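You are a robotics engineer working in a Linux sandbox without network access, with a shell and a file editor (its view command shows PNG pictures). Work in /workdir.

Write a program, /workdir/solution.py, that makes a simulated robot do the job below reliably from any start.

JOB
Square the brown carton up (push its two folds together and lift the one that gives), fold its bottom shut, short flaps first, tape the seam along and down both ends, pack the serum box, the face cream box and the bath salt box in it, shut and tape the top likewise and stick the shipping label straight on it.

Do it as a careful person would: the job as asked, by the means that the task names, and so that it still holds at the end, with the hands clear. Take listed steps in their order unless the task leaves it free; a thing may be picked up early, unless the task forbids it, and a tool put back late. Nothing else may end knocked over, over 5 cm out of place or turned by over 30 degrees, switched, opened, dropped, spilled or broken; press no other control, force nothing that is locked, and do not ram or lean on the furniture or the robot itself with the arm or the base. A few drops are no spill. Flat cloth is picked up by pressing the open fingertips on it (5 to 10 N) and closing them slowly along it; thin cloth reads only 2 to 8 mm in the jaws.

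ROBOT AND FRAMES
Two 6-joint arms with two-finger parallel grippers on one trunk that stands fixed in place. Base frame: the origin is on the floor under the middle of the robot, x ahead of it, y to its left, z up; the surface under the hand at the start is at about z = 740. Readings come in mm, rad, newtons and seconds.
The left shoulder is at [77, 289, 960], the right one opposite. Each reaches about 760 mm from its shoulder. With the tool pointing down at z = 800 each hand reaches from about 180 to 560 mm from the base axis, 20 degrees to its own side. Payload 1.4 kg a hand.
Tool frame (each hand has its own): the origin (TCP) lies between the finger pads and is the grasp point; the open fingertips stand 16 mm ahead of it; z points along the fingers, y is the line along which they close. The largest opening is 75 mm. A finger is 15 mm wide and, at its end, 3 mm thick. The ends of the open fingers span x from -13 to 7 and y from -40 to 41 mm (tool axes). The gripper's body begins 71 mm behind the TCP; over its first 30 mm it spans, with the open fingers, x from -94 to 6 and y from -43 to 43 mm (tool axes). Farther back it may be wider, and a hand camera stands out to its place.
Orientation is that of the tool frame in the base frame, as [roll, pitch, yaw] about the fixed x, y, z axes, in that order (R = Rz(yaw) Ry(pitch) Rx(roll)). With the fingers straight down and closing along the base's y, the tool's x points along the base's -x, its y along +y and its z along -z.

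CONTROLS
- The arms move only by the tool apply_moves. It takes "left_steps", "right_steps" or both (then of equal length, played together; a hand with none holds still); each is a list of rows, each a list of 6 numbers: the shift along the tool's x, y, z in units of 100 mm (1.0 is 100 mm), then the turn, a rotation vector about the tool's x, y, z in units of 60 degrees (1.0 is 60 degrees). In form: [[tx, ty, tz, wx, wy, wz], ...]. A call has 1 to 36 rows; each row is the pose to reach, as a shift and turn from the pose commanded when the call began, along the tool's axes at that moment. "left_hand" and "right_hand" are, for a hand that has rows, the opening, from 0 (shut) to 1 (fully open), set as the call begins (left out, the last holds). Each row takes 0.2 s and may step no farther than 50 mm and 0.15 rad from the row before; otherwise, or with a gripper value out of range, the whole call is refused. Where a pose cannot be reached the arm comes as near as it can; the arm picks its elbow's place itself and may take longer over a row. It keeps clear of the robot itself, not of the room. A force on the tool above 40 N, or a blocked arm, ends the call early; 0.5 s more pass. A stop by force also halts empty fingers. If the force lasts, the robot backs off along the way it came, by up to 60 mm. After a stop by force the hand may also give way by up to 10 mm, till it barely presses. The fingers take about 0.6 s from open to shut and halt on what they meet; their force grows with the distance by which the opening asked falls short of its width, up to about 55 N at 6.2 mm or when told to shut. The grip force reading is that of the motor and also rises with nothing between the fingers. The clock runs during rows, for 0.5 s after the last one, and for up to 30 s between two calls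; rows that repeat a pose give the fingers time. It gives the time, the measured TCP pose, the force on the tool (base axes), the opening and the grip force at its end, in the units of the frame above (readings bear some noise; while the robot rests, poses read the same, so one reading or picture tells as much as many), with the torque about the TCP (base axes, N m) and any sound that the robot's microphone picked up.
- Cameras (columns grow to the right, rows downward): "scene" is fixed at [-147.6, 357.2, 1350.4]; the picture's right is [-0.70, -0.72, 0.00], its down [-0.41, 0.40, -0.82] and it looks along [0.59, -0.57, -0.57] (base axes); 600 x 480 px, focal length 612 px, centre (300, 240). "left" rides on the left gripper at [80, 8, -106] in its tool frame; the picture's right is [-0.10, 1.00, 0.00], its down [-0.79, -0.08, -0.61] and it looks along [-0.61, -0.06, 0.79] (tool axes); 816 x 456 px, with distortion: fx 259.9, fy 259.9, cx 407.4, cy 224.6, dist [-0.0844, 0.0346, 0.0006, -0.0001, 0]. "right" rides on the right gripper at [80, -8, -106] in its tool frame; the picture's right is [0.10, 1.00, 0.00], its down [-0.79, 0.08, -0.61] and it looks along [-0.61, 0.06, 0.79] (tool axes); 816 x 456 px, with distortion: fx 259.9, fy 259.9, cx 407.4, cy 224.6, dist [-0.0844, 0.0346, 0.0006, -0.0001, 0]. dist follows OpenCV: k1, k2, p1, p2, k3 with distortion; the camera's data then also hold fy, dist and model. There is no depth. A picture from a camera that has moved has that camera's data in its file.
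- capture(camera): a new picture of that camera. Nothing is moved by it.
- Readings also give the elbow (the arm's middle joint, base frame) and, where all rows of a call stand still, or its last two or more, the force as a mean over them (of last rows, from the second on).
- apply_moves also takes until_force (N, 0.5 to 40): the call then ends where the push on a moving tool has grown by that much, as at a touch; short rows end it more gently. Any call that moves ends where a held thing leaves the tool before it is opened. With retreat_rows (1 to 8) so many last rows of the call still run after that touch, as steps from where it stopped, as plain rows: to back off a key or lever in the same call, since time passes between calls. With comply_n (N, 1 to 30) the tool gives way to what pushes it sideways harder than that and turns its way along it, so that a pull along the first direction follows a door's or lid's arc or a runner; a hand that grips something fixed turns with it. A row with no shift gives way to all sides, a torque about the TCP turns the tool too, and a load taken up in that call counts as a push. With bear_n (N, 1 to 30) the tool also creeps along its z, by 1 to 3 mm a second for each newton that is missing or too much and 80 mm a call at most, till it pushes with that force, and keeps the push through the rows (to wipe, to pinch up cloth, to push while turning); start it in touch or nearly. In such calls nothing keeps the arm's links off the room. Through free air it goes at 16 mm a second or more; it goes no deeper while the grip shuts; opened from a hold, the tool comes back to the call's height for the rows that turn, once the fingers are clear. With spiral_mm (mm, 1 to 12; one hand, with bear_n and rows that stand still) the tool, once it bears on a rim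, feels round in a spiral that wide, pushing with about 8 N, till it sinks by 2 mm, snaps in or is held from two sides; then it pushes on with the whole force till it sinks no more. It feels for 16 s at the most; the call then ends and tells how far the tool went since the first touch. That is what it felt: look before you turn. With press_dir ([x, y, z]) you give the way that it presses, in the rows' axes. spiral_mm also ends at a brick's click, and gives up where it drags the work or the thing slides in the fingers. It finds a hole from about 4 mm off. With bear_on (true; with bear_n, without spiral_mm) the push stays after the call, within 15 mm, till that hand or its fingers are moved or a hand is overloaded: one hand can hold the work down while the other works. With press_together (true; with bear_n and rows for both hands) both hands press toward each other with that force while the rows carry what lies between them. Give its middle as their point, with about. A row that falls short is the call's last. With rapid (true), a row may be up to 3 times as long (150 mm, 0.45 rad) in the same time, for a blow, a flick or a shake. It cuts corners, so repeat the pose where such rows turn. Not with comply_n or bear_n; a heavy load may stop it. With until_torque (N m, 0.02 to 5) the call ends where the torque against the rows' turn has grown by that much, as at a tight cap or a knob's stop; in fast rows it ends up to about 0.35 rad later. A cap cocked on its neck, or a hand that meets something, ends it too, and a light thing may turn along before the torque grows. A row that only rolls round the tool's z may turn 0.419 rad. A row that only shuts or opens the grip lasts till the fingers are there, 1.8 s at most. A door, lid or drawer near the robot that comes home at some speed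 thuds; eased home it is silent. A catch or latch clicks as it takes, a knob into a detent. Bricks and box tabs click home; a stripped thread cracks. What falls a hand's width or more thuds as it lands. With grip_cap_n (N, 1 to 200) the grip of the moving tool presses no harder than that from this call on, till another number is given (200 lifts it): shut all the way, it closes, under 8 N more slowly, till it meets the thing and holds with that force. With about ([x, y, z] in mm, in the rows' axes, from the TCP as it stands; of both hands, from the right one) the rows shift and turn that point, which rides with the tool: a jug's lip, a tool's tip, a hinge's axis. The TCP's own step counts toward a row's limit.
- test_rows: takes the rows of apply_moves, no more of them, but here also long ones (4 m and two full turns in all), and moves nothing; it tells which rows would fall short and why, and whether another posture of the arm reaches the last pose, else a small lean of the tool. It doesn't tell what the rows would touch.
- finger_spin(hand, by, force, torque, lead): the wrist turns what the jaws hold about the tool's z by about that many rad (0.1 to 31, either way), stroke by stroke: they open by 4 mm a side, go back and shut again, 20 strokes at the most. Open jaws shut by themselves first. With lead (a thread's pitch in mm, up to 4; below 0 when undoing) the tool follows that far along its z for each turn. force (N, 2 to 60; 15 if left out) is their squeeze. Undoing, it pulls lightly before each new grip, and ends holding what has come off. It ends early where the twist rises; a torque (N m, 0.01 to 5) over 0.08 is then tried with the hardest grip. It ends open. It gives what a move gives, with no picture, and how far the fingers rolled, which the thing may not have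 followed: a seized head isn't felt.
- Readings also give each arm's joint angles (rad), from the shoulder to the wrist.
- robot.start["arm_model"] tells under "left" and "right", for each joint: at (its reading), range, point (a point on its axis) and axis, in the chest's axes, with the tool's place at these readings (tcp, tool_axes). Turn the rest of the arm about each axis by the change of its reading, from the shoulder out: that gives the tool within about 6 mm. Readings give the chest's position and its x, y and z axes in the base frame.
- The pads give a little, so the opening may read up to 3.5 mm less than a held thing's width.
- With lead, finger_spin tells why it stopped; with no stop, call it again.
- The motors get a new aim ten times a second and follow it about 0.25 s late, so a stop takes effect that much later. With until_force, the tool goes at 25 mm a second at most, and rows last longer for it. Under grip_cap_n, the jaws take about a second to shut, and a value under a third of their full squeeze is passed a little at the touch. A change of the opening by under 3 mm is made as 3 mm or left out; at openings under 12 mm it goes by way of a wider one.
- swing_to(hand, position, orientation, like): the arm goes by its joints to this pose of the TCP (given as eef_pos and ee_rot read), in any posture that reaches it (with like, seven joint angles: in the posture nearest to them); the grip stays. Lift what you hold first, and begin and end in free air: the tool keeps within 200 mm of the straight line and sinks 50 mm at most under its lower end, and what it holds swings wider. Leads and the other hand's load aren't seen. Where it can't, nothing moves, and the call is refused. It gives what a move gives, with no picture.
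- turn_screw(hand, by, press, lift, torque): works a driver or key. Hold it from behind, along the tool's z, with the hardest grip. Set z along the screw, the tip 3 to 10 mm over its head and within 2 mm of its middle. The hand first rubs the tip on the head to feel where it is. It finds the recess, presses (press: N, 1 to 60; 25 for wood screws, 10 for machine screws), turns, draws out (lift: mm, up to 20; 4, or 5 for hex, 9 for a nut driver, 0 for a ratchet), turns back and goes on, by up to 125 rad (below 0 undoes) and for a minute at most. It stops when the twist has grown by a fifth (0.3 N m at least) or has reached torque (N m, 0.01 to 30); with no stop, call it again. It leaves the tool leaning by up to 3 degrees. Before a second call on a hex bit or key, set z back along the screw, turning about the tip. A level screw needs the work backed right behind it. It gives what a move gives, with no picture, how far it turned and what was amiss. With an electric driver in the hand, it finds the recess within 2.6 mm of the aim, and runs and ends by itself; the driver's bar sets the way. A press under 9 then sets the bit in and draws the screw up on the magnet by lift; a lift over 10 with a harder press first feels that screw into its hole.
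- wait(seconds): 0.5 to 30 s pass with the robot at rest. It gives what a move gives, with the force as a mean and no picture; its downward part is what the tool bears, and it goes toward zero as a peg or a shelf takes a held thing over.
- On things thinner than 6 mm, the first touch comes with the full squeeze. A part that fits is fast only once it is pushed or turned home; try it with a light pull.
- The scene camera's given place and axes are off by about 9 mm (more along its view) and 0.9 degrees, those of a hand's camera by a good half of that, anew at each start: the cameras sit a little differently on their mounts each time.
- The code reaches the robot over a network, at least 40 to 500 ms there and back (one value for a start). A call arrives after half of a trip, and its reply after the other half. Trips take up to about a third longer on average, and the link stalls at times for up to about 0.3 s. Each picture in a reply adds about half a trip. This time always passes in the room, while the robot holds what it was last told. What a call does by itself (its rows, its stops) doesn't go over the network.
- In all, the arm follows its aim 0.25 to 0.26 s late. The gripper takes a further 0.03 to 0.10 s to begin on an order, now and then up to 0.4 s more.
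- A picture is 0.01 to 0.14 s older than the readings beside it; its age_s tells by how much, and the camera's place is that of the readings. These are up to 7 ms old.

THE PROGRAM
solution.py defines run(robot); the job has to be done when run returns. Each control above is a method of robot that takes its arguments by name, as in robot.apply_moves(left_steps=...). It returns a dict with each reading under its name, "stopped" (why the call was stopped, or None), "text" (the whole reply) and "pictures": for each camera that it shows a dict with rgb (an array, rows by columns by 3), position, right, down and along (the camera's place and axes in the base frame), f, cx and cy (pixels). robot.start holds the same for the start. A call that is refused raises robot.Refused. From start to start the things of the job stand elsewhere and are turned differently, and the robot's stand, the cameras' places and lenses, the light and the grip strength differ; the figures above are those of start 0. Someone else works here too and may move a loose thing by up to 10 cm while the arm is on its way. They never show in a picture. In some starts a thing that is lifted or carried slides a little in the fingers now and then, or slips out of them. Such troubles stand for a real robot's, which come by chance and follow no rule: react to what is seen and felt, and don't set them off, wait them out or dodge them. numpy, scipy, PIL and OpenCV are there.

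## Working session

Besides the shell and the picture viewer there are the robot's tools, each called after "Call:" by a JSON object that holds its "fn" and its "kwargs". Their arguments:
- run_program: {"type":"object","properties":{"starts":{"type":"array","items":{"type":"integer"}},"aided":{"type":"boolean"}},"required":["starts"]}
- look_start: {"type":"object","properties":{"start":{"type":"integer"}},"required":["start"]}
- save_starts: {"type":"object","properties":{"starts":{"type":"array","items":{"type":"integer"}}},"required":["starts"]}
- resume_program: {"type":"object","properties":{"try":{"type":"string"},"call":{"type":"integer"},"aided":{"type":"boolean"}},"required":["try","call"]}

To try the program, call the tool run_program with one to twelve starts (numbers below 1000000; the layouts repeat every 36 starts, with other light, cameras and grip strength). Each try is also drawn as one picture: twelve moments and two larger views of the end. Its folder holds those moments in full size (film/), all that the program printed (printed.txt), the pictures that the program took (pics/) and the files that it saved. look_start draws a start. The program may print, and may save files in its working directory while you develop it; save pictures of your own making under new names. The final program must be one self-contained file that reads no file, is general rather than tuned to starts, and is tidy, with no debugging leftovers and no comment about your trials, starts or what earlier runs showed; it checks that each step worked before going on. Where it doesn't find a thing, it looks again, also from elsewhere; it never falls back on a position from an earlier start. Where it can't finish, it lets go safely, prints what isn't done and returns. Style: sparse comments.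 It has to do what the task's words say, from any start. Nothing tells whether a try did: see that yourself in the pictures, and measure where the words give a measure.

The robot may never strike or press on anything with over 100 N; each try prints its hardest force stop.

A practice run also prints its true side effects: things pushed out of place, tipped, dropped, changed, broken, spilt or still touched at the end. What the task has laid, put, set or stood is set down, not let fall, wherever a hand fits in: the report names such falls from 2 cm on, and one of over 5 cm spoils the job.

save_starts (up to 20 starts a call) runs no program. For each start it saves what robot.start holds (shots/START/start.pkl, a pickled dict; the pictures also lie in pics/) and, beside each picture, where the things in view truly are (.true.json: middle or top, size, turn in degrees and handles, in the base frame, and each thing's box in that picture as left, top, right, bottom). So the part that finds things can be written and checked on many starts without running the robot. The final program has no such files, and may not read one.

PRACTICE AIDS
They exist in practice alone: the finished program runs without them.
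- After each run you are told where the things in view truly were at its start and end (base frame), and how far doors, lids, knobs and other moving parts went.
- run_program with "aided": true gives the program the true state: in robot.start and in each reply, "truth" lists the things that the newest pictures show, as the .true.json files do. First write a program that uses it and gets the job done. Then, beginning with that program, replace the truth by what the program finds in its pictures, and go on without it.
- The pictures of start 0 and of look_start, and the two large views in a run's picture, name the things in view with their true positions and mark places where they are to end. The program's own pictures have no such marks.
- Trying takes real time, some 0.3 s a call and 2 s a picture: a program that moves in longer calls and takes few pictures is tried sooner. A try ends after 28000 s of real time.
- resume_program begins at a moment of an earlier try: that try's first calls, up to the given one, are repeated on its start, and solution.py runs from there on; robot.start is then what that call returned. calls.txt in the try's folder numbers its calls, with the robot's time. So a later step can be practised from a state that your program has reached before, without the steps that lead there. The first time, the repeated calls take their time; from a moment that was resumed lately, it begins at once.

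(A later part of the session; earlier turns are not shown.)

```bash
cd /workdir; cat lib/f_turn.py lib/g_pack.py lib/dev.py; cat w/exp_label.py; cat /tmp/d.py
```

```text
from e_look import *

CORNERS = np.array([[x, y, z] for x in (-113.5, 113.5) for y in (-78.5, 78.5) for z in (-54, 126)])


def rolled(yaw, roll):
    """The carton's axes; at a roll of 90 it stands bottom up, at 180 it lies open to the robot."""
    return rot(heading(yaw), -roll) @ np.column_stack([heading(yaw), -Z, heading(yaw + 90)])


def resting(corners, R):
    return TABLE - (corners @ R.T)[:, 2].min()


class Turner(Looker):
    def lay_ways(self, carton, centre, yaw):
        pivot = np.array([0.0, 50.0, 6.0])
        end = centre + (rolled(yaw, 180) @ pivot)[:2]
        places = [(carton.centre + (rolled(carton.yaw, 90) @ pivot)[:2], carton.yaw, 90, 0)]
        places += [(end + s * heading(yaw + 90)[:2], yaw, roll, push)
                   for roll, s, push in ((90, -105, 0), (108, -105, 0.3), (128, -58, 1), (150, 8, 1), (165, 12, 0.3), (180, 0, 0.3))]
        P = np.array([np.r_[p, resting(CORNERS - pivot, rolled(y, roll))] for p, y, roll, _ in places])
        yaws, rolls, push = np.array([p[1:] for p in places], float).T
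        walls = [box(p + rolled(y, r) @ ([0, 0, 36] - pivot), rolled(y, r), [113.5, 85, 95]) for p, y, r in zip(P, yaws, rolls)]
        along = np.interp(rolls, [90, 140, 180], [-0.6, 0.4, 0])
        turns = np.array([rot(Z, k * (yaws - yaw)) @ rot(heading(yaw), -a * along) for k in (1, 0.6) for a in (0, 20, 40)])
        ways = {}
        for h in HANDS:
            n = -SIDE[h] * heading(yaws)
            w = Ways(self.arms[h], fingertip_paths(P + 113.5 * n, n, turns, 0.2))
            w.margins["corner"] = np.abs(dot(w.T[..., :3, 1], n)).min(1) / 0.4
            w.bonus += 0.6 * rotvec(w.T[:, 1, :3, :3] @ np.swapaxes(w.T[:, 3, :3, :3], 1, 2)) @ heading(yaw)
            ways[h] = w.slope(walls, range(len(P))).clear("room", self.room(), 20)
        return ways, yaws, push

    def lay_over(self, carton, centre, yaw, squeeze=5.0):
        """Pinches both end walls and rolls the carton away from the robot onto its side."""
        ways, yaws, push = self.lay_ways(carton, centre, yaw)
        paths = {h: w.T[0] for h, w in ways.items()}
        if DEBUG: print('   turn', [({k: round(float(m[0]), 1) for k, m in w.margins.items()}, round(np.degrees(apart(w.T[0,1],w.T[0,3])[1]))) for w in ways.values()])
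        out = {h: -SIDE[h] * heading(yaws) for h in HANDS}
        self.travel(self.room() + carton.bulk(), dict.fromkeys(HANDS, 0), **{h: shifted(T[0], 30 * out[h][0]) for h, T in paths.items()})
        self.go(mm=12, **{h: shifted(T[0], 3 * out[h][0]) for h, T in paths.items()})
        keys = {h: [(T, -squeeze * n - p * Z) for T, n, p in zip(paths[h], out[h], push)] for h in HANDS}
        self.go(rows=4, hold=1, **{h: k[0] for h, k in keys.items()}); self.show('pinch')
        self.go(mm=16, hold=1, **{h: k[1:] for h, k in keys.items()}); self.show('lying'); self.tips()
        self.go(rows=3, **{h: [T[-1], shifted(T[-1], 30 * out[h][-1] + 10 * Z)] for h, T in paths.items()})

    def tip_ways(self, centre, yaw, goal, depth):
        grid = np.array(list(itertools.product((8, 16, 24), (-30, -15, 0, 15, 30), (1, -1), (-15, 0, 15))), float)
        first, skew, flip, aside = grid[grid[:, 1] * grid[:, 2] >= -15].T
        corners, keys = CORNERS * [1, 1, 0] + np.outer(np.where(CORNERS[:, 2] > 0, 126, -depth), Z), []
        for roll, share, lift in ((0, 1, 0), (15, 0.7, 0), (35, 0.3, 10), (60, 0.1, 12), (88, -0.25, 14), (90, -0.25, -2)):
            y = yaw + (goal.yaw - yaw) * roll / 90
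            K = rolled(y, 180 + roll)
            H = rot(heading(y), -share * first) @ K
            middle = np.r_[centre + (goal.centre - centre) * roll / 90, resting(corners, K) + lift]
            R = rot(H[:, :, 1], skew) @ frame(-H[:, :, 2], -flip[:, None] * H[:, :, 0])
            hinge = middle + K @ [0, 76.75, 50.5] + np.outer(aside, K[:, 0])
            if not keys:
                keys += [pose(hinge + 58 * K[:, 2] + back * R[:, :, 2], R) for back in (-60, 0)]
            keys.append(pose(hinge + 58 * rot(heading(y), -0.7 * share * first) @ K[:, 2], R))
        w = Ways(self.right, np.stack(keys, 1), 40)
        w.bonus -= (0.015 * first + 0.005 * np.abs(skew) + 0.005 * np.abs(aside))[w.index]
        return w.clear("room", self.room(), 25)

    def tip_up(self, centre, yaw, goal, depth):
        """Takes the lying carton by its upper flap and stands it up at goal, that flap on top."""
        w = self.tip_ways(centre, yaw, goal, depth)
        if DEBUG: print('   tip', {k: round(float(m[0]), 1) for k, m in w.margins.items()}, w.T[0, 0, :3, :3].round(1).T.tolist())
        T = list(w.T[0])
        K = rolled(yaw, 180)
        lying = box(np.r_[centre, TABLE + 78.5] + K[:, 2] * (126 - depth) / 2, K, [113.5, 78.5, (126 + depth) / 2])
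        self.travel(self.room() + [lying], dict(right=46), left=self.rest("left"), right=T[0])
        self.go(mm=15, right=T[1])
        self.go(rows=3, hold=1, grips=dict(right=0), options=dict(grip_cap_n=25), right=[T[1], T[2]]); self.show('gripped')
        self.go(mm=16, rad=0.08, hold=1, right=T[3:]); self.show('stands')
        self.go(grips=dict(right=40), hold=3, options=dict(grip_cap_n=200))
        self.go(mm=20, right=shifted(T[-1], 65 * Z))

    def shift_ways(self, hand, carton, goal):
        grid = np.array(list(itertools.product((-30, -15, 0, 15, 30), (1, -1), (-30, 0, 30))), float)
        skew, flip, aside = grid.T
        paths = []
        for name in "FB":
            keys = []
            for c in (carton, goal):
                at, _, _ = c.hinge(name)
                d, n = c.flap_axes(name, carton.angle[name])
                R = rot(n, skew) @ frame(-d, flip[:, None] * c.u)
                T = pose(at + 45 * d + np.outer(aside, c.u), R)
                keys += [T @ pose([0, 0, -62]), T][::1 if c is carton else -1]
            paths.append(np.stack(keys, 1))
        w = Ways(self.arms[hand], np.concatenate(paths), 36)
        w.bonus -= np.tile(0.006 * np.abs(skew) + 0.006 * np.abs(aside), 2)[w.index]
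        return w.clear("flaps", [carton.flap(k) for k in "LR"], 15, [0, 1]).clear("room", self.room(), 25)

    def shift(self, carton, goal):
        """Slides the standing carton to goal by one of its long flaps."""
        w = max((self.shift_ways(h, carton, goal) for h in HANDS), key=lambda w: w.score()[0])
        if DEBUG: print('   shift', w.arm.hand, {k: round(float(m[0]), 1) for k, m in w.margins.items()})
        hand, T = w.arm.hand, w.T[0]
        self.travel(self.room() + carton.bulk(), {hand: 36}, **{hand: T[0], OTHER[hand]: self.rest(OTHER[hand])})
        self.go(mm=18, **{hand: T[1]})
        self.go(grips={hand: 0}, hold=4, options=dict(grip_cap_n=25))
        self.go(mm=10, rad=0.05, hold=1, **{hand: [shifted(T[1], 4 * Z), shifted(T[2], 4 * Z), T[2]]}); self.show('shifted')
        self.go(grips={hand: 36}, hold=2, options=dict(grip_cap_n=200))
        self.go(mm=22, **{hand: T[3]})
        carton.centre, carton.yaw = goal.centre.copy(), goal.yaw

    def rest(self, hand):
        return pose([300, 380 * SIDE[hand], 980], frame(unit([0.2, 0, -1]), -X))
from f_turn import *


# ---------------------------------------------------------------- the boxes

SIZES = {"serum box": np.array([110.0, 38, 38]), "bath salt box": np.array([85.0, 50, 32]), "face cream box": np.array([56.0, 56, 41])}
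# Each box's turn and its way down as (height over the floor, across the carton, lean). The short flaps need both ends free.
PACKED = {"bath salt box": (180, [(198, 8, 20), (143, 16, 24), (93, 28, 26), (22, 37, 26), (0, 38, 26)]),
          "face cream box": (180, [(198, -5, 12), (143, -10, 6), (93, -16, 2), (30, -19, 0), (0, -12, 0)]),
          "serum box": (-90, [(198, -5, 0), (143, -5, 0), (93, -5, 0), (63, -5, 0), (41, -5, 0)])}
FLOOR = TABLE + 7


def box_grasps(size, tilts, leans=(0,), offsets=(0,)):
    """Tool poses round the box's middle, closing across its width."""
    turns = (0, 90, 180, 270) if size[0] == size[1] else (0, 180)
    grid = np.array(list(itertools.product(turns, tilts, leans, offsets)), float)
    turn, tilt, lean, offset = grid.T
    T = pose(np.outer(offset, X) + (size[2] / 2 - 3) * Z, rot(X, lean) @ rot(Y, tilt) @ frame(-Z, X))
    return pose(R=rot(Z, turn)) @ T, grid


def box_balls(size):
    r = min(size[1], size[2]) / 2
    return np.array([[x, y, 0, r * 1.15] for x in np.linspace(-1, 1, 3) * (size[0] / 2 - r) for y in (r - size[1] / 2, size[1] / 2 - r)])


class Packer(Turner):
    def pick_ways(self, hand, name, at, G, boxes):
        T = (at @ G).reshape(-1, 4, 4)
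        w = Ways(self.arms[hand], np.stack([T @ pose([0, 0, -55]), T], 1), min(SIZES[name][1] + 24, 75))
        return w.clear("room", boxes, 10)

    def packing(self, name, carton):
        """Grasps of a box and, for each, the right hand's best way down into the carton."""
        size, (turn, way) = SIZES[name], PACKED[name]
        G, grid = box_grasps(size, (-10, -5, 0, 5, 10), offsets=(8, 16) if turn < 0 else (-8, 0, 8))
        keys = []
        for height, across, lean in way:
            R = rot(carton.u, lean) @ rot(Z, carton.yaw + turn)
            keys.append(pose(np.r_[carton.point(0, across)[:2], FLOOR + height + np.abs(R[2]) @ size / 2], R))
        paths = np.array(keys)[None] @ (pose(R=rot(Z, -grid[:, 0])) @ G)[:, None]
        w = Ways(self.right, paths, size[1] + 9).clear("carton", carton.parts(), 7)
        w.bonus = -0.01 * np.abs(grid[w.index][:, [1, 3]]).sum(1)
        w.grid = grid
        return G[w.index], w

    def pack_plan(self, name, at, carton, packing):
        G, into = packing
        w = self.pick_ways("right", name, at, G, self.room(name) + carton.bulk())
        w.margins["into"] = 1.3 + 2 * (into.score()[w.index] - into.score().max())
        w.prune()
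        return w.margin(), G[w.index[0]], into.T[w.index[0]]

    def stage_plan(self, name, at, carton, packing):
        """A grasp and a free spot from which the right hand can pack the box."""
        size, boxes = SIZES[name], self.room(name) + carton.bulk()
        spots = np.array(list(itertools.product(np.arange(self.edge + 55, 520, 30), np.arange(-90, 150, 30), range(0, 180, 30))), float)
        spots = pose(np.c_[spots[:, :2], np.full(len(spots), TABLE + size[2] / 2)], rot(Z, spots[:, 2]))
        B = box_balls(size)
        outline = np.concatenate([spots[:, None, :3, 3] + spun(spots[:, None], B[:, :3]), np.tile(B[:, 3:], (len(spots), 1, 1))], -1)
        spots = spots[clearance(outline, boxes[1:]) > 18]
        G = packing[0][packing[1].score() > packing[1].score().max() - 0.02][:4]
        w = self.pick_ways("right", name, spots[:, None], G, boxes)
        w.bonus[:] = 0
        order = np.argsort(-w.score())
        index, first = np.unique(w.index[order] // len(G), return_index=True)
        good = np.argsort(first)[:40]
        spots, worth = spots[index[good]], np.array([w.margin(i) for i in order[first[good]]])
        best = None
        for hand in HANDS:
            G, grid = box_grasps(size, (0, 15, 30, 45), (-12, 0, 12))
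            w = self.pick_ways(hand, name, at, G, boxes)
            w.bonus = -(0.004 * grid[w.index, 1] + 0.03 * np.abs(grid[w.index, 2]))
            w.prune(8)
            level = (pose(R=rot(Z, grid[:, 0])) @ pose(R=rot(X, -grid[:, 2])) @ pose(R=rot(Z, -grid[:, 0])))[w.index]
            held = pose(G[w.index, :3, 3], (level @ G[w.index])[:, :3, :3])
            ends = np.concatenate([spots, spots @ pose(R=rot(Z, 180))])
            down = self.pick_ways(hand, name, ends[:, None], held, boxes)
            i, j = np.divmod(down.index, len(held))
            down.margins.update(pick=w.score()[j] - 0.3, next=np.tile(worth, 2)[i])
            down.bonus = w.bonus[j] - 0.0005 * apart(ends[i], at)[0]
            down.prune()
            i, j = divmod(down.index[0], len(held))
            if best is None or down.score()[0] > best[0]:
                best = down.score()[0], hand, G[w.index[j]], ends[i], down.T[0]
                if DEBUG: print('   stage', hand, grid[w.index[j]], ends[i][:2, 3], {k: round(float(m[0]), 1) for k, m in down.margins.items()})
        return best[1:]

    def pack(self, name, carton):
        packing = self.packing(name, carton)
        at = self.locate(name)
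        margin, grasp, path = self.pack_plan(name, at, carton, packing)
        if DEBUG: print('   pack', name, margin, {k: round(float(m[0]), 1) for k, m in packing[1].margins.items()})
        if margin < 0.6:
            hand, grasp, spot, path = self.stage_plan(name, at, carton, packing)
            self.travel(self.room() + carton.bulk(), **{OTHER[hand]: self.rest(OTHER[hand])})
            self.pick(hand, name, at, grasp, self.room(name) + carton.bulk())
            self.travel(self.room() + carton.bulk(), **{hand: shifted(path[1], 45 * Z)})
            self.let_go(hand, name, [path[0], shifted(path[1], 14 * Z), path[1]], 24)
            self.things[name] = spot, SIZES[name] / 2
            self.travel(self.room() + carton.bulk(), left=self.rest("left"))
            at = self.locate(name)
            margin, grasp, path = self.pack_plan(name, at, carton, packing)
        self.pick("right", name, at, grasp, self.room(name) + carton.bulk())
        self.travel(self.room() + carton.bulk(), right=path[0])
        self.let_go("right", name, path, 9)

    def pick(self, hand, name, at, grasp, boxes):
        arm, size, T = self.arms[hand], SIZES[name], at @ grasp
        self.travel(boxes + [self.things[name]], {hand: min(size[1] + 24, 75)}, **{hand: T @ pose([0, 0, -55])})
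        self.go(mm=20, **{hand: T})
        self.go(grips={hand: 0}, hold=6, options=dict(grip_cap_n=10)); self.show('grip')
        B, D = box_balls(size), inv(grasp)
        arm.hold(np.c_[put(D, B[:, :3]), B[:, 3]], 1.0, D[:3, 3])
        arm.width = size[1]
        del self.things[name]
        self.go(mm=25, **{hand: shifted(T, 50 * Z)}); self.show('lifted')

    def let_go(self, hand, name, path, spare):
        self.go(mm=16, **{hand: list(path[1:-1])})
        self.go(mm=8, hold=1, **{hand: (path[-1], -2 * Z)}); self.show('down')
        self.arms[hand].release()
        self.go(grips={hand: min(SIZES[name][1] + spare, 75)}, hold=3, options=dict(grip_cap_n=200), **{hand: path[-1]})
        self.go(mm=22, **{hand: list(path[-2::-1])})
"""Development-only helpers: fixed calibration, state saving, printing."""
import sys, pickle, time
sys.path.insert(0,'/workdir/w'); sys.path.insert(0,'/workdir/src')
from b_motion import *
class Dev:
    def setup(self,state=None,old=False):
        import cal19
        self.n=0; self.truth={t['name']:t for t in self.robot.start.get('truth',[])}
        if state and not old:
            d=pickle.load(open('/workdir/runs/'+state+'.pkl','rb')); self.__dict__.update(d); return self
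        for h,a in self.arms.items(): a.base,a.offset,a.mount=cal19.BASE[h],cal19.OFF[h],cal19.MNT[h]
        if state:
            s=pickle.load(open('/workdir/runs/'+state+'.pkl','rb')); self.n=s['n']; self.note(s['last']); self.t=s['last']['t']
            for h,a in self.arms.items():
                a.command,a.aim,a.play,a.push=s['cmd'][h],a.solve(s['goal'][h])[0],s['play'][h],s['load'][h][:3]; a.width=a.opening
                a.weight,a.centre=s['carry'][h]
        return self
    def call(self,name,**args):
        r=super().call(name,**args); self.n+=1; self.t=r.get('t')
        if r.get('truth'): self.truth={t['name']:t for t in r['truth']}
        extra=[l for l in r['text'].split('\n') if l and not l.startswith(('left_','right_','chest','t:')) and 'allow a turn' not in l and name!='capture']
        if r['stopped'] or extra: print('   #',self.n,r['stopped'],[e[:200] for e in extra])
        self.force={h:np.array(r.get(h+'_mean force',r.get(h+'_contact_force',[0,0,0]))) for h in HANDS}
        self.save(); return r
    def play(self,*a,**k):
        r=super().play(*a,**k); self.save(); return r
    def save(self):
        pickle.dump({k:v for k,v in self.__dict__.items() if k not in('robot',)},open(f'state{self.n}.pkl','wb'))
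    def snap(self,cam):
        r=self.call('capture',camera=cam); pickle.dump(dict(r=r,q={h:a.q for h,a in self.arms.items()}),open(f'log{self.n}.pkl','wb')); return r['pictures'][cam]
    def show(self,tag=''):
        s=f'[{self.n}] t={self.t} {tag}'
        for h,a in self.arms.items():
            s+=f' | {h[0]} p={np.round(a.at[:3,3]).astype(int).tolist()} e={np.round(a.at[:3,3]-a.goal[:3,3]).astype(int).tolist()}/{np.degrees(apart(a.at,a.goal)[1]):.0f} W={np.round(a.exerted()).astype(int).tolist()} o={a.opening}'
        print(s.replace(', ',','))
    def tell(self):
        s=''
        for k,t in sorted(self.truth.items()):
            if 'now' in t: s+=''.join(w[0] for w in k.split()[2:])+f"={t['now']:.0f} "
            elif k in('brown carton','red tape gun'): s+=f"{k.split()[-1]} {[int(x) for x in t['centre']]} yaw {t['yaw']:.0f} tilt {t['tilt']} "
        print('    ',s)
    def roller(s,c):
        d=put(s.right.at,s.right.lever)-c.point(0,0); G=s.right.at@inv(s.grasp); print('     roller u,v,up',round(d@c.u),round(d@c.v),round(d[2]),'beta',round(np.degrees(np.arctan2(-G[2,0],G[:3,0]@c.u))))
    def swing(s,h,T):
        a=s.arms[h]; q=a.solve(T)[0]; C=fk(h,q)
        s.call('swing_to',hand=h,position=C[:3,3].tolist(),orientation=Rotation.from_matrix(C[:3,:3]).as_euler('xyz').tolist())
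        a.command,a.aim,a.push,a.play=C,q,NO_FORCE,np.zeros(6); s.save()
    def tips(s):
        s.snap('scene'); t=s.truth
        if 'brown carton left wall' not in t or 'brown carton right wall' not in t: return s.tell()
        l,r=t['brown carton left wall'],t['brown carton right wall']; c=(np.array(l['centre'])+r['centre'])/2; x=unit(np.array(r['centre'])-l['centre'])
        z=unit(l['axis']); f=[k for k in t if 'top flap' in k][0]; z=z*np.sign(z@(np.array(t[f]['centre'])-c)); K=pose(c,frame(z,x))
        print('     tips',[put(inv(K)@a.at,TIP).round().astype(int).tolist() for a in s.arms.values()],'top dir',z.round(2))
    def locate(s,name):
        s.snap('scene'); s.__dict__.setdefault('seen',{}); s.seen.update(s.truth)
        if name in s.truth and not isinstance(s,Dry):
            t=s.truth[name]; s.things[name]=box(t['centre'],rot(Z,t['yaw']),np.array(t['size'])/2)
        return s.things[name][0]
    def measure(s,c):
        s.snap('scene')
        if not isinstance(s,Dry): c.centre,c.yaw=s.where()
        s.tell()
    def where(self):
        if 'brown carton inside' in self.truth: t=self.truth['brown carton inside']; return np.array(t['top'][:2],float),t['yaw']
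        t=self.truth['brown carton']; k=1 if t['centre'][2]>830 else -1; return (np.array(t['centre'])+k*76.7*heading(t['yaw']+90)-3*k*heading(t['yaw']))[:2],t['yaw']
class Stub:
    """kinematic stand-in for dry runs"""
    def __init__(s):
        s.start=pickle.load(open('/workdir/shots/19/start.pkl','rb')); s.rows=0
class Dry(Dev):
    """no robot: arms arrive where they're told"""
    rows=0
    def call(self,name,**args):
        if name=='apply_moves':
            k=max(len(v) for kk,v in args.items() if kk.endswith('_steps')); self.rows+=k; self.t=round((self.t or 0)+k*.2+.9,1); self.n+=1
            for a in self.arms.values(): a.q=a.aim
        return {'stopped':None,'text':'','pictures':{c:None for c in('left','right','scene')}}
    def save(self): pass
    def snap(self,cam): pass
    def tell(self): pass
    def tips(self): pass
import sys; sys.path.insert(0,'/workdir/lib')
from dev import *
from g_pack import *
class B(Dev,Packer): pass
def run(robot):
    b=B(robot).setup('073_start19/state345'); b.edge=195
    c=Carton((455,-201),-57,843); c.angle.update(F=90,B=90,L=90,R=90)
    boxes=b.room()+c.bulk()
    C=pose(c.point(0,0),rot(Z,c.yaw))
    lab=lambda: print([(put(inv(C),t['centre']).round().tolist(),t['yaw']-90-c.yaw,t['tilt'],t['foot_top_z']) for k,t in b.truth.items() if 'shipping' in k])
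    b.left.hold(np.array([[x,0,z,30] for x in (-20,20) for z in (50,100)]))
    P=lambda u,up,p: pose(c.point(u,37,up+2),frame(rot(c.v,p)@c.u,c.v))
    b.travel(boxes,left=P(-42,95,22),right=b.viewpoint('right',c.point(-10,37,20),-c.v+0.35*Z+0.4*c.u,boxes,far=(190,230))); b.snap('right'); lab()
    b.go(mm=8,left=P(-42,58,22)); b.show('touch'); b.snap('right'); lab()
    b.go(mm=8,left=[P(-52,35,22),P(-57,20,23)]); b.show('mid'); b.snap('right'); lab()
    b.go(mm=6,left=P(-58,10,24)); b.show('down'); b.snap('right'); lab()
    b.go(grips=dict(left=14),hold=2); b.snap('right'); lab()
    b.go(mm=6,left=P(-85,14,24)); b.show('back'); b.snap('right'); lab()
    b.left.release()
    b.go(mm=10,left=P(-120,40,24)); b.show('back'); b.snap('right'); lab()
import sys; sys.path.insert(0,'/workdir')
import solution as S
from solution import *
class D(Dry,*B.__bases__[1:]): pass
S.B=D; t=time.time(); run(Stub()); print(time.time()-t)
```

```bash
cd /workdir; cat src/skills0.py; cat src/skills1.py; cat w/exp_views.py; cat w/vload.py w/tcal.py w/tfind.py; ls w; ls runs | tail -30; df -h /workdir /tmp
```

```text
from motion0 import *
import itertools
def carton_pose(p,yaw,roll):
    """roll 0: lying, bottom toward -v; 90: bottom up; 180: lying, top toward -v; 270: upright"""
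    u=heading(yaw); v=heading(yaw+90)
    return pose(p,rot(u,-roll)@np.column_stack([u,-Z,v]))
def wall_grip(h,e,a,cam,dy=0,dz=0):
    """in carton frame; e: wrist direction angle from -z(bottom) toward -y"""
    n=-SIDE[h]*X
    w=-np.cos(np.radians(e))*Z-np.sin(np.radians(e))*Y
    R=frame(-np.cos(np.radians(a))*n-np.sin(np.radians(a))*w,w*cam)
    return tipped(n*113.5+dy*Y+dz*Z,R)
def lowest(K,ztop=126,zbot=126):
    P=np.array([[x,y,z] for x in(-113,113) for y in(-78.5,78.5) for z in(-zbot,ztop)])
    return put(K,P)[:,2].min()
def carry_path(a,b,n=8,clear=12,**ext):
    out=[]
    for s in np.linspace(0,1,n+1):
        x,y,yaw,roll=np.array(a)+(np.array(b)-np.array(a))*s
        K=carton_pose([x,y,0],yaw,roll); out.append(shifted(K,Z*(740+clear-lowest(K,**ext))))
    return [shifted(out[0],-clear*Z)]+out+[shifted(out[-1],-clear*Z)]
def best_grip(b,h,path,roll,dy=0,dz=0,emin=10):
    C=[]
    for e,a,cam in itertools.product(range(emin,130,10),(20,30,40,50),(1,-1)):
        if cam==1 and a>30: continue
        G=wall_grip(h,e-roll,a,cam,dy,dz)
        C.append((min(b.joints(h,K@G)[1] for K in path),e,a,cam))
    r,e,a,cam=max(C); print('grip',h,round(r,2),e,a,cam)
    return wall_grip(h,e-roll,a,cam,dy,dz)
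def carry(b,path,G,f=7,open_=0.7,approach=True):
    out={h:-SIDE[h]*X for h in HANDS}
    if approach:
        b.go(joint=True,grips={h:open_ for h in HANDS},**{h:shifted(path[0]@shifted(G[h],30*out[h]),90*Z) for h in HANDS})
        b.go(**{h:[path[0]@shifted(G[h],30*out[h]),path[0]@shifted(G[h],8*out[h])] for h in HANDS}); b.show('near')
    W=lambda K,h,f:(K@G[h],-f*K[:3,:3]@out[h])
    b.go(n=4,hold=2,**{h:[W(path[0],h,1),W(path[0],h,f)] for h in HANDS}); b.show('squeezed')
    b.go(mm=20,rad=0.1,hold=1,**{h:[W(K,h,f) for K in path[1:]] for h in HANDS}); b.show('down')
    b.go(n=3,**{h:[W(path[-1],h,0),path[-1]@shifted(G[h],25*out[h])] for h in HANDS})
    b.go(**{h:shifted(path[-1]@shifted(G[h],40*out[h]),60*Z) for h in HANDS})

def pivot(b,P,u,f=4,a=48,lean=(0.35,0.0),look=False):
    """P: list of (pivot middle, heading of u). Closed tips pinch both short walls."""
    def T(h,i,out=0):
        p,yaw=P[i]; u=heading(yaw); v=heading(yaw+90); n=-SIDE[h]*u
        l=lean[0] if i==0 else lean[1]
        R=frame(-n*np.cos(np.radians(a))-Z*np.sin(np.radians(a))+l*v,-v-0.3*n)
        return pose(p+n*(113.5+out)-R@np.array([6,0,16.]),R)
    F=lambda h,i,f: f*SIDE[h]*heading(P[i][1])
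    b.go(joint=True,grips={h:0 for h in HANDS},**{h:shifted(T(h,0,30),90*Z) for h in HANDS})
    b.go(**{h:[T(h,0,30),T(h,0,8)] for h in HANDS}); b.show('near')
    b.go(n=3,hold=1,**{h:[(T(h,0),F(h,0,1)),(T(h,0),F(h,0,f))] for h in HANDS}); b.show('squeezed')
    b.go(mm=15,hold=1,**{h:(T(h,1),F(h,1,f)) for h in HANDS}); b.show('mid')
    if look: b.look('right'); b.look('left'); b.carton()
    b.go(mm=15,hold=3,**{h:[(T(h,i),F(h,i,f)) for i in range(2,len(P)-1)] for h in HANDS}); b.show('up')
    if look: b.look('right'); b.carton()
    b.go(mm=8,hold=2,**{h:(T(h,-1),F(h,-1,f)) for h in HANDS}); b.show('down')
    b.go(n=3,**{h:[(T(h,-1),F(h,-1,0)),T(h,-1,25),shifted(T(h,-1,50),50*Z)] for h in HANDS})

from plan0 import *
def evalu(b,h,T,opening=0.0,extra=None):
    Tb=inv(b.base[h])@T
    B,room=balls(h,Tb,opening,extra); B=B.copy(); B[...,:3]=put(b.base[h],B[...,:3])
    return B,room-0.04

def pinch_pose(b,h,P,planes=True):
    """one tool orientation (in the frame that yaws with u) for the whole pivot path"""
    n0=SIDE[h]*Y   # outward when yaw=-90
    R0=np.array([frame(-n0*np.cos(a)-w*np.sin(a),w*c) for a in np.radians([8,15,22,30,38,46]) for w in [np.cos(e)*Z-np.sin(e)*X for e in np.radians(np.arange(-30,100,10))] for c in (1,-1)])
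    Rs=np.array([rot(Z,yaw+90) for p,yaw in P]); N=Rs@n0
    R=Rs[None]@R0[:,None]
    tips=hand_balls(0)[:4,:3]
    k=np.argmin(np.einsum('cij,nj,i->cn',R0,tips,n0),1)
    T=poses(np.array([p for p,_ in P])+113.5*N-np.einsum('cpij,cj->cpi',R,tips[k]),R)
    B,room=evalu(b,h,T)
    wall=(np.einsum('cpni,pi->cpn',B[...,:3]-np.array([p for p,_ in P])[:,None],N)-113.5-B[...,3])
    d=np.linalg.norm(B[...,:3]-T[...,None,:3,3],axis=-1)
    slope=(wall/d)[...,4:].min((1,2))
    low=(B[...,2]-B[...,3])[...,4:].min((1,2))-790
    corner=np.abs(R0[:,:,0]@n0)
    sc=np.minimum.reduce([room.min(1)/0.3,slope/0.3,low/15,corner/0.1])
    i=np.argmax(sc); print(h,'score',sc[i].round(2),'room',room.min(1)[i].round(2),'slope',slope[i].round(2),'low',low[i].round(),'z',R0[i][:,2].round(2),'x',R0[i][:,0].round(2))
    return T[i],N

def pivot(b,P,f=4,look=False):
    S={h:pinch_pose(b,h,P) for h in HANDS}
    T=lambda h,i,out=0: shifted(S[h][0][i],out*S[h][1][i])
    F=lambda h,i,f: -f*S[h][1][i]
    b.go(joint=True,grips={h:0 for h in HANDS},**{h:shifted(T(h,0,30),90*Z) for h in HANDS})
    b.go(**{h:[T(h,0,30),T(h,0,8)] for h in HANDS}); b.show('near')
    b.go(n=3,hold=1,**{h:[(T(h,0),F(h,0,1)),(T(h,0),F(h,0,f))] for h in HANDS}); b.show('squeezed')
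    b.go(mm=15,hold=1,**{h:(T(h,1),F(h,1,f)) for h in HANDS}); b.show('mid')
    if look: b.look('right'); b.look('left'); b.carton()
    b.go(mm=15,hold=3,**{h:[(T(h,i),F(h,i,f)) for i in range(2,len(P)-1)] for h in HANDS}); b.show('up')
    if look: b.look('right'); b.carton()
    b.go(mm=8,hold=2,**{h:(T(h,-1),F(h,-1,f)) for h in HANDS}); b.show('down')
    b.go(n=3,**{h:[(T(h,-1),F(h,-1,0)),T(h,-1,25),T(h,-1,50)] for h in HANDS})

def rel(b):
    """tips in the frames of the short walls: (out, along the wall toward the back, toward the top)"""
    t=b.truth; s=''
    for h in HANDS:
        try:
            w=t[f'brown carton {h} wall']; c=np.array(w['centre']); piv=np.array(w['pivot'])
            f=[k for k in (f'brown carton {h} top flap',f'brown carton {h} bottom flap') if k in t][0]
            kz=unit(np.array(t[f]['pivot'])-c)*(1 if 'top' in f else -1); ax=unit(w['axis']); kz=ax*np.sign(ax@kz)
            d=c-piv; d=unit(d-kz*(d@kz)); p=put(b.at(h),[1,0,16])-c
            s+=f' {h}: {np.round([abs(p@np.cross(d,kz)),-SIDE[h]*p@d,p@kz],0)}'
        except Exception as e: s+=f' {h}: ?'
    print('      ',s)

BODY=[(pose([0,0,700]),np.array([135,360,200.])),(pose([60,300,950]),np.array([60,60,60.])),(pose([60,-300,950]),np.array([60,60,60.]))]
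def flap_grip(c,yaw,roll,pitch,gam,flip,du,bent=0,lift=0):
    u=heading(yaw); v=heading(yaw+90); R=rot(u,-roll)
    p=R@(du*u-50.5*v+76.75*Z+rot(u,bent)@(-66*v))
    z0=rot(u,-pitch)@v; n=rot(u,-pitch)@Z
    z=rot(n,gam)@z0; y=n*flip
    K=carton_pose([0,0,0],yaw,roll)
    return pose(np.r_[c,740+lift-lowest(K)]+p,np.column_stack([np.cross(y,z),y,z]))
def tip_up(b,h,c0,y0,c1,y1,bent=0):
    c0,c1=np.array(c0,float),np.array(c1,float)
    C=[(g,f,du) for g in(-30,-15,0,15,30) for f in(1,-1) for du in(-15,0,15) if g*f>=-15]
    keys=((0,22,bent,0),(15,30,0,0),(35,42,0,10),(60,62,0,12),(88,82,0,14),(90,84,0,-2))
    T=np.array([[flap_grip(c0+(c1-c0)*r/90,y0+(y1-y0)*r/90,r,p,*k,be,l) for r,p,be,l in keys] for k in C])
    T=np.concatenate([T[:,:1]@pose([0,0,-55]),T],1)
    B,room=evalu(b,h,T,20)
    cl=np.min([box_gap(B[...,:-3,:],*x).min(-1) for x in BODY],0)
    s=np.minimum(room/0.3,cl/30); i=np.argmax(s.min(1)); print('tip_up',s[i].round(1),C[i])
    return list(T[i])
from skills0 import *
TIPS=np.array([[7,2,16],[7,-2,16],[-5,2,16],[-5,-2,16.]])
def flap_axes(out,th):
    t=np.radians(th); return -np.sin(t)*out+np.cos(t)*Z, np.cos(t)*out+np.sin(t)*Z
def flap_box(H,out,th,half):
    d,n=flap_axes(out,th)
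    return pose(H+37.5*d,np.column_stack([np.cross(d,n),d,n])),np.array([half,37.5,2])
def hinges(c,yaw,rim):
    u,v=heading(yaw),heading(yaw+90); c=np.r_[c[:2],rim]
    return {'L':(c-111.5*u,-u,73),'R':(c+111.5*u,u,73),'F':(c-76.5*v,-v,110),'B':(c+76.5*v,v,110)}
def fold_plan(b,jobs,c,yaw,rim,others,ths,r=55,slides=(-25,0,25),top=40,inner=False,avoid=None):
    """jobs: hand->flap; others: flap->angle"""
    Hs=hinges(c,yaw,rim); u=heading(yaw)
    body=(pose(np.r_[c[:2],(740+rim)/2],rot(Z,yaw)),np.array([113.5,78.5,(rim-740)/2]))
    best={}
    for h,f in jobs.items():
        H,out,half=Hs[f]; a=np.cross(Z,out); ax=np.cross(out,Z)
        D,N=np.array([flap_axes(out,t) for t in ths]).transpose(1,0,2)
        if inner: N=-N
        R0=orientations(-Z,72,12,20)
        R0=R0[R0[:,:,2]@N[-1]<-0.2]
        C=[]
        for k in (0,.2,.4):
            Rk=np.array([rot(ax,k*(t-ths[-1])) for t in ths])
            R=Rk[None]@R0[:,None]
            R=R[(np.einsum('cpi,pi->cp',R[...,2],N)<-0.15).all(1)]
            tp=np.einsum('cpij,nj->cpni',R,TIPS); dep=np.einsum('cpni,pi->cpn',tp,N).min(-1)
            for s in (slides[h] if isinstance(slides,dict) else slides):
                P=H+np.reshape(r,(-1,1))*D+2*N+s*a-(tp.mean(2)+(dep-np.einsum('cpi,pi->cp',tp.mean(2),N))[...,None]*N)
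                C.append(poses(P,R))
        T=np.concatenate(C)
        room=ikv(h,inv(b.base[h])@T)[1].min(1); T=T[room>0.1]
        B,room=evalu(b,h,T)
        dist=np.linalg.norm(B[...,:3]-put_tip(T)[...,None,:],axis=-1)
        sc=[room.min(1)/0.3]
        own=np.stack([box_gap(B[:,i],*flap_box(H,out,t,half)) for i,t in enumerate(ths)],1)
        sc.append((own/np.minimum(dist,70))[...,4:].min((1,2))/0.25)
        sc.append(np.min([box_gap(B,*flap_box(*Hs[g][:2],t,Hs[g][2])).min((1,2)) for g,t in others.items()]+[np.full(len(T),99.)],0)/15)
        walls=[(pose(Hh-50*Z,np.column_stack([np.cross(Z,o),Z,-o])),np.array([l,50,2])) for Hh,o,l in Hs.values()]
        sc.append(np.min([box_gap(B[...,4:,:],*w).min((1,2)) for w in walls],0)/12)
        sc.append(np.min([box_gap(B[...,:-3,:],*x).min((1,2)) for x in BODY],0)/20)
        if avoid is not None: sc.append(ball_gap(B[:,0],avoid)/25)
        S=np.array(sc); s=S.min(0)+0.03*np.minimum(S,2).sum(0); i=np.argsort(-s)[:top*10:3]
        best[h]=(T[i],B[i],s[i],S[:,i])
    if len(jobs)==2:
        (Tl,Bl,sl,Sl),(Tr,Br,sr,Sr)=best['left'],best['right']
        g=np.array([ball_gap(Bl[i,None,-2:],Br[:,-2:]).min(1) for i in range(len(Bl))])
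        s=np.minimum(np.minimum(sl[:,None],sr[None]),g/25)+0.02*(sl[:,None]+sr[None]); i,j=np.unravel_index(np.argmax(s),s.shape)
        print('fold',jobs,Sl[:,i].round(1),Sr[:,j].round(1),'gap',g[i,j].round())
        res={'left':Tl[i],'right':Tr[j]}
    else:
        res={h:best[h][0][0] for h in jobs}; print('fold',jobs,[best[h][3][:,0].round(1) for h in jobs])
    for h,T in res.items(): print('  ',h,'z0',T[0,:3,2].round(2),'z1',T[-1,:3,2].round(2),'x1',T[-1,:3,0].round(2),'p',T[0,:3,3].round(),T[-1,:3,3].round())
    return {h:[(T,flap_axes(Hs[jobs[h]][1],t)[1]*(-1 if inner else 1)) for T,t in zip(res[h],ths)] for h in res}
def put_tip(T): return T[...,:3,3]+16*T[...,:3,2]+T[...,:3,0]

def moment(th,half): return half/110*0.5*(0.45*np.radians(min(th,70))+0.06*min(1,th/15))*1000
def fold_pair(b,jobs,first,c,yaw,rim,others,top=120,r=58,slides=(-15,0,15),hold=5,back2=False,look=True):
    ths=[0,20,40,60,80,100,top]
    P=fold_plan(b,jobs,c,yaw,rim,others,ths,np.interp(ths,[60,120],[r,r-8]),slides)
    second=[h for h in HANDS if h!=first][0]
    Hs=hinges(c,yaw,rim); half=Hs[jobs[first]][2]
    F=lambda h,i:-P[h][i][1]*moment(ths[i],half)/r
    back=lambda h,out=0: shifted(P[h][0][0],-(r+8)*Z+out*P[h][0][1])
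    flat=lambda f: f*np.array([1,1,0])
    b.go(joint=True,grips={h:0 for h in HANDS},**{h:shifted(P[h][0][0],40*P[h][0][1]+30*Z) for h in HANDS})
    b.go(**{first:shifted(P[first][0][0],10*P[first][0][1]),second:[shifted(P[second][0][0],30*P[second][0][1]),back(second,15),back(second,3)]}); b.show('near')
    n=len(ths)
    def push(h,other,how):
        A=[];B=[]
        for i in range(n):
            A.append((P[h][i][0],F(h,i))); B.append(how(i))
        for T,W in A[:0]: pass
        pa=[];pb=[];la=(b.goal[h],b.load[h][:3]);lb=(b.goal[other],b.load[other][:3])
        for a_,b_ in zip(A,B):
            for s in (.5,1):
                pa.append((blend(la[0],a_[0],s),np.r_[la[1]+(a_[1]-la[1])*s,0,0,0])); pb.append((blend(lb[0],b_[0],s),np.r_[lb[1]+(b_[1]-lb[1])*s,0,0,0]))
            la,lb=a_,b_
        b.rows({h:pa,other:pb},hold=hold)
    push(first,second,lambda i:(back(second),-flat(F(first,i))*(ths[i]<90))); b.show('first')
    if look: b.look(first); b.carton()
    g={second:[back(second,15),shifted(P[second][0][0],10*P[second][0][1])]}
    if back2: g[first]=[P[first][i][0] for i in (5,4,3,2)]+[shifted(P[first][0][0],45*P[first][0][1]),back(first,45),back(first,3)]
    b.go(**g)
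    push(second,first,(lambda i:(back(first),-flat(F(second,i))*(ths[i]<90))) if back2 else (lambda i:(P[first][-1][0],F(first,n-1)))); b.show('second')
    if look: b.look(second); b.carton()
    b.go(mm=25,**{h:[P[h][i][0] for i in (5,4,3)]+[shifted(P[h][2][0],20*Z)] for h in HANDS if not(back2 and h==first)}); b.show('off')
    b.look(second); b.carton()
def where(b):
    t=b.truth['brown carton']; v=heading(t['yaw']+90)
    if 'brown carton inside' in b.truth: return np.array(b.truth['brown carton inside']['top'][:2],float),t['yaw']
    return (np.array(t['centre'])+76.5*v)[:2],t['yaw']
import sys; sys.path.insert(0,'/workdir/lib')
from dev import *
from g_pack import *
VIEWS=np.radians([[-18, 8, 90, 77, 88, -18], [48, -7, 147, 45, 145, -54], [15, 44, 69, 69, 125, -108], [19, 2, 125, 33, 59, -100], [-53, 3, 141, 49, 27, 103], [5, 43, 74, 64, 55, 109], [27, -7, 155, -26, 88, 99], [3, 14, 80, 64, 91, 3], [28, 17, 79, 73, 96, 28],
 [25,21,98,28,110,40],[-10,18,102,35,70,-40]])
def run(robot):
    m=Mover(robot); out=[]
    boxes=[box([600,0,740],np.eye(3),[430,1200,100]),box([900,0,900],np.eye(3),[280,1200,200])]
    for h in HANDS: out.append(dict(h=h,q={k:a.q for k,a in m.arms.items()},pic=robot.start['pictures'][h],truth=robot.start['truth'],o=m.arms[h].opening))
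    for q in VIEWS:
        m.travel(boxes,**{h:fk(h,q) for h in HANDS})
        for h in HANDS:
            q0=m.arms[h].q; r=m.call('capture',camera=h)
            out.append(dict(h=h,q0=q0,q={k:a.q for k,a in m.arms.items()},pic=r['pictures'][h],truth=r['truth'],o=m.arms[h].opening,t=r.get('t')))
    pickle.dump(out,open('views.pkl','wb'))
import sys; sys.path.insert(0,'/workdir/lib'); sys.path.insert(0,'/workdir/w')
from b2_cam import *
import pickle,time
from mont import mont
np.set_printoptions(precision=2,suppress=True,linewidth=190)
STARTS=(0,1,3,4,6,9,11,17,22,23,30,32)
def load(s,run='075'):
    arms={h:Arm(h) for h in HANDS}; V=[]; truth={}
    for h in HANDS: arms[h].mount=nominal_mount(h)
    for v in pickle.load(open(f'/workdir/runs/{run}_start{s}/views.pkl','rb')):
        for h in HANDS: arms[h].q=v['q'][h]; arms[h].opening=v['o']
        V.append(View(v['pic'],arms[v['h']],arms[OTHER[v['h']]])); truth.update({t['name']:t for t in v['truth']})
    return arms,V,truth
def loadcal(s):
    arms,V,tr=load(s); c=Calibration.__new__(Calibration); c.views=V; c.x,c.i,c.j,c.a,c.b,c.miss=pickle.load(open(f'/tmp/cal{s}.pkl','rb'))
    for h in HANDS: arms[h].base,arms[h].offset,arms[h].mount=c.arm_model(h,c.x)
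    for v,T in zip(V,c.poses(c.x)): v.place(T)
    return arms,V,tr,c
from b3_find import *
def draw(v,edges,own=(),im=None,col=(0,255,0),sc=1):
    im=cv2.resize(v.rgb[...,::-1],None,fx=sc,fy=sc,interpolation=cv2.INTER_CUBIC) if im is None else im
    P,D,_=pieces(edges); ok=v.shows(P,own)
    for a,b in zip(v.project(P[ok]-.7*D[ok]),v.project(P[ok]+.7*D[ok])): cv2.line(im,tuple((((a+.5)*sc-.5)*16).astype(int).tolist()),tuple((((b+.5)*sc-.5)*16).astype(int).tolist()),col,1,cv2.LINE_AA,4)
    return im
def crop(v,edges,own=(),size=260):
    uv=v.project(edges.reshape(-1,3)); lo,hi=uv.min(0),uv.max(0); sc=float(np.clip(size/((hi-lo).max()+20),.4,4)); im=draw(v,edges,own,sc=sc)
    return cv2.getRectSubPix(im,(size,size),tuple((np.clip((lo+hi)/2,0,[816,456])*sc).tolist()))
def truthp(tr):
    T={n:np.r_[tr[n]['centre'][:2],tr[n]['yaw']] for n in SIZES}
    for a,b,d in(('flat carton','brown carton',0),('gun','red tape gun',0),('label','shipping label',90)):
        if b in tr: T[a]=np.r_[tr[b]['centre'][:2],tr[b]['yaw']+d]
    return T
def aligned(s):
    """calibrated views in the truth's frame"""
    arms,V,tr,c=loadcal(s); D=pickle.load(open(f'/tmp/found{s}.pkl','rb')); T=D['T']; N=[n for n in T if n!='gun']
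    A=np.array([D['F'][n][0][:2] for n in N]); Bt=np.array([T[n][:2] for n in N]); a,b=A-A.mean(0),Bt-Bt.mean(0)
    th=np.degrees(np.arctan2((a[:,0]*b[:,1]-a[:,1]*b[:,0]).sum(),(a*b).sum()))
    G=pose(np.r_[Bt.mean(0),0],rot(Z,th))@pose(np.r_[-A.mean(0),0]); balance(V); cloud=c.apply(G@D['L'])
    return arms,V,T,cloud
import sys; sys.path.insert(0,'/workdir/w')
from vload import *
for s in map(int,sys.argv[1:]):
    arms,V,tr=load(s); t=time.time(); c=Calibration(V); t1=time.time(); c.solve()
    good=np.abs(c.miss)<.004
    print(s,round(t1-t,1),round(time.time()-t1,1),[len(f[0]) for f in c.features]); print('   ',np.bincount(np.r_[c.i[good],c.j[good]]))
    for k in (0,1):
        x=c.x[18*k:18*k+18]; print('   ',np.degrees(x[:6]),x[6:9].round(1),np.degrees(x[9:11]),x[12:15].round(1),np.degrees(x[15:]))
    sl=c.x[36:].reshape(-1,6); print('    slack',np.sqrt((sl[:,:3]**2).mean()).round(2),np.degrees(np.sqrt((sl[:,3:]**2).mean())).round(3))
    pickle.dump((c.x,c.i,c.j,c.a,c.b,c.miss),open(f'/tmp/cal{s}.pkl','wb'))
import sys; sys.path.insert(0,'/workdir/w')
from vload import *
for s in map(int,sys.argv[1:]):
    arms,V,tr,c=loadcal(s); t=time.time(); balance(V); T=truthp(tr)
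    F={n:find(V,n,[450,-150,0],(260,560),180) for n in SHAPES}; t1=time.time()
    L=levelling([v for v in V],{n:f[0] for n,f in F.items() if n!='label'}); cloud=c.apply(L)
    F={n:find(V,n,f[0],15,5) for n,f in F.items()}
    edge=front_edge(V); cl=clutter(V,cloud,[outline(n,f[0]) for n,f in F.items()],edge[0])
    A=np.array([F[n][0][:2] for n in T]); Bt=np.array([T[n][:2] for n in T]); a,b=A-A.mean(0),Bt-Bt.mean(0)
    th=np.degrees(np.arctan2((a[:,0]*b[:,1]-a[:,1]*b[:,0]).sum(),(a*b).sum())); a=a@rot(Z,th)[:2,:2].T
    print(s,round(t1-t),round(time.time()-t1),'lev',(put(L,[450,-150,740])[2]-740).round(1),np.degrees(rotvec(L[:3,:3]))[:2],'gauge',(Bt.mean(0)-A.mean(0)).round(),th.round(1),'scale',(np.sqrt((a*a).sum()/(b*b).sum())).round(4),'edge',edge[0],np.degrees(edge[1]).round(1),round(float(edge[2]),2))
    print('   ',' '.join(f"{n.split()[0][:4]}{np.r_[a[i]-b[i],wrap(F[n][0][2]+th-T[n][2],SHAPES[n].period)].round(1)} q{F[n][1]:.2f} s{F[n][3]:.1f}" for i,n in enumerate(T)))
    pickle.dump(dict(F=F,L=L,cl=cl,edge=edge,T=T),open(f'/tmp/found{s}.pkl','wb'))
__pycache__
a.png
b.png
ba.pkl
ba.py
c.png
cal19.py
crop.py
design.py
dry.py
edgefit0.py
edges0.py
exp_cal.py
exp_label.py
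exp_views.py
fg.py
fit.pkl
fit_left.pkl
fit_right.pkl
fiterr.py
fiterr2.py
fiterr3.py
flip1.py
flip2.py
gunreach.py
gunreach2.py
handv.py
kin0.py
last.sh
lay.py
layout0.pkl
layout1.pkl
layout11.pkl
layout17.pkl
layout22.pkl
layout23.pkl
layout3.pkl
layout30.pkl
layout32.pkl
layout4.pkl
layout6.pkl
layout9.pkl
mask_left.png
mask_right.png
mont.py
mount.py
place1.py
place2.py
place3.py
place4.py
sfm.pkl
sfm.py
sq.py
stiff.py
stiff2.py
stiff3.py
t_kin.py
tab.py
tab2.py
tcal.py
tfind.py
truecams.pkl
vload.py
zoom.py
057_start19
058_start19
059_start19
060_start19
061_start19
062_start19
063_start19
064_start19
065_start19
066_start19
067_start19
068_start19
069_start19
070_start19
071_start19
072_start19
073_start19
074_start19
075_start0
075_start1
075_start11
075_start17
075_start22
075_start23
075_start3
075_start30
075_start32
075_start4
075_start6
075_start9
Filesystem      Size  Used Avail Use% Mounted on
/dev/vda        252G  3.1G   79G   4% /
/dev/vda        252G  3.1G   79G   4% /
```

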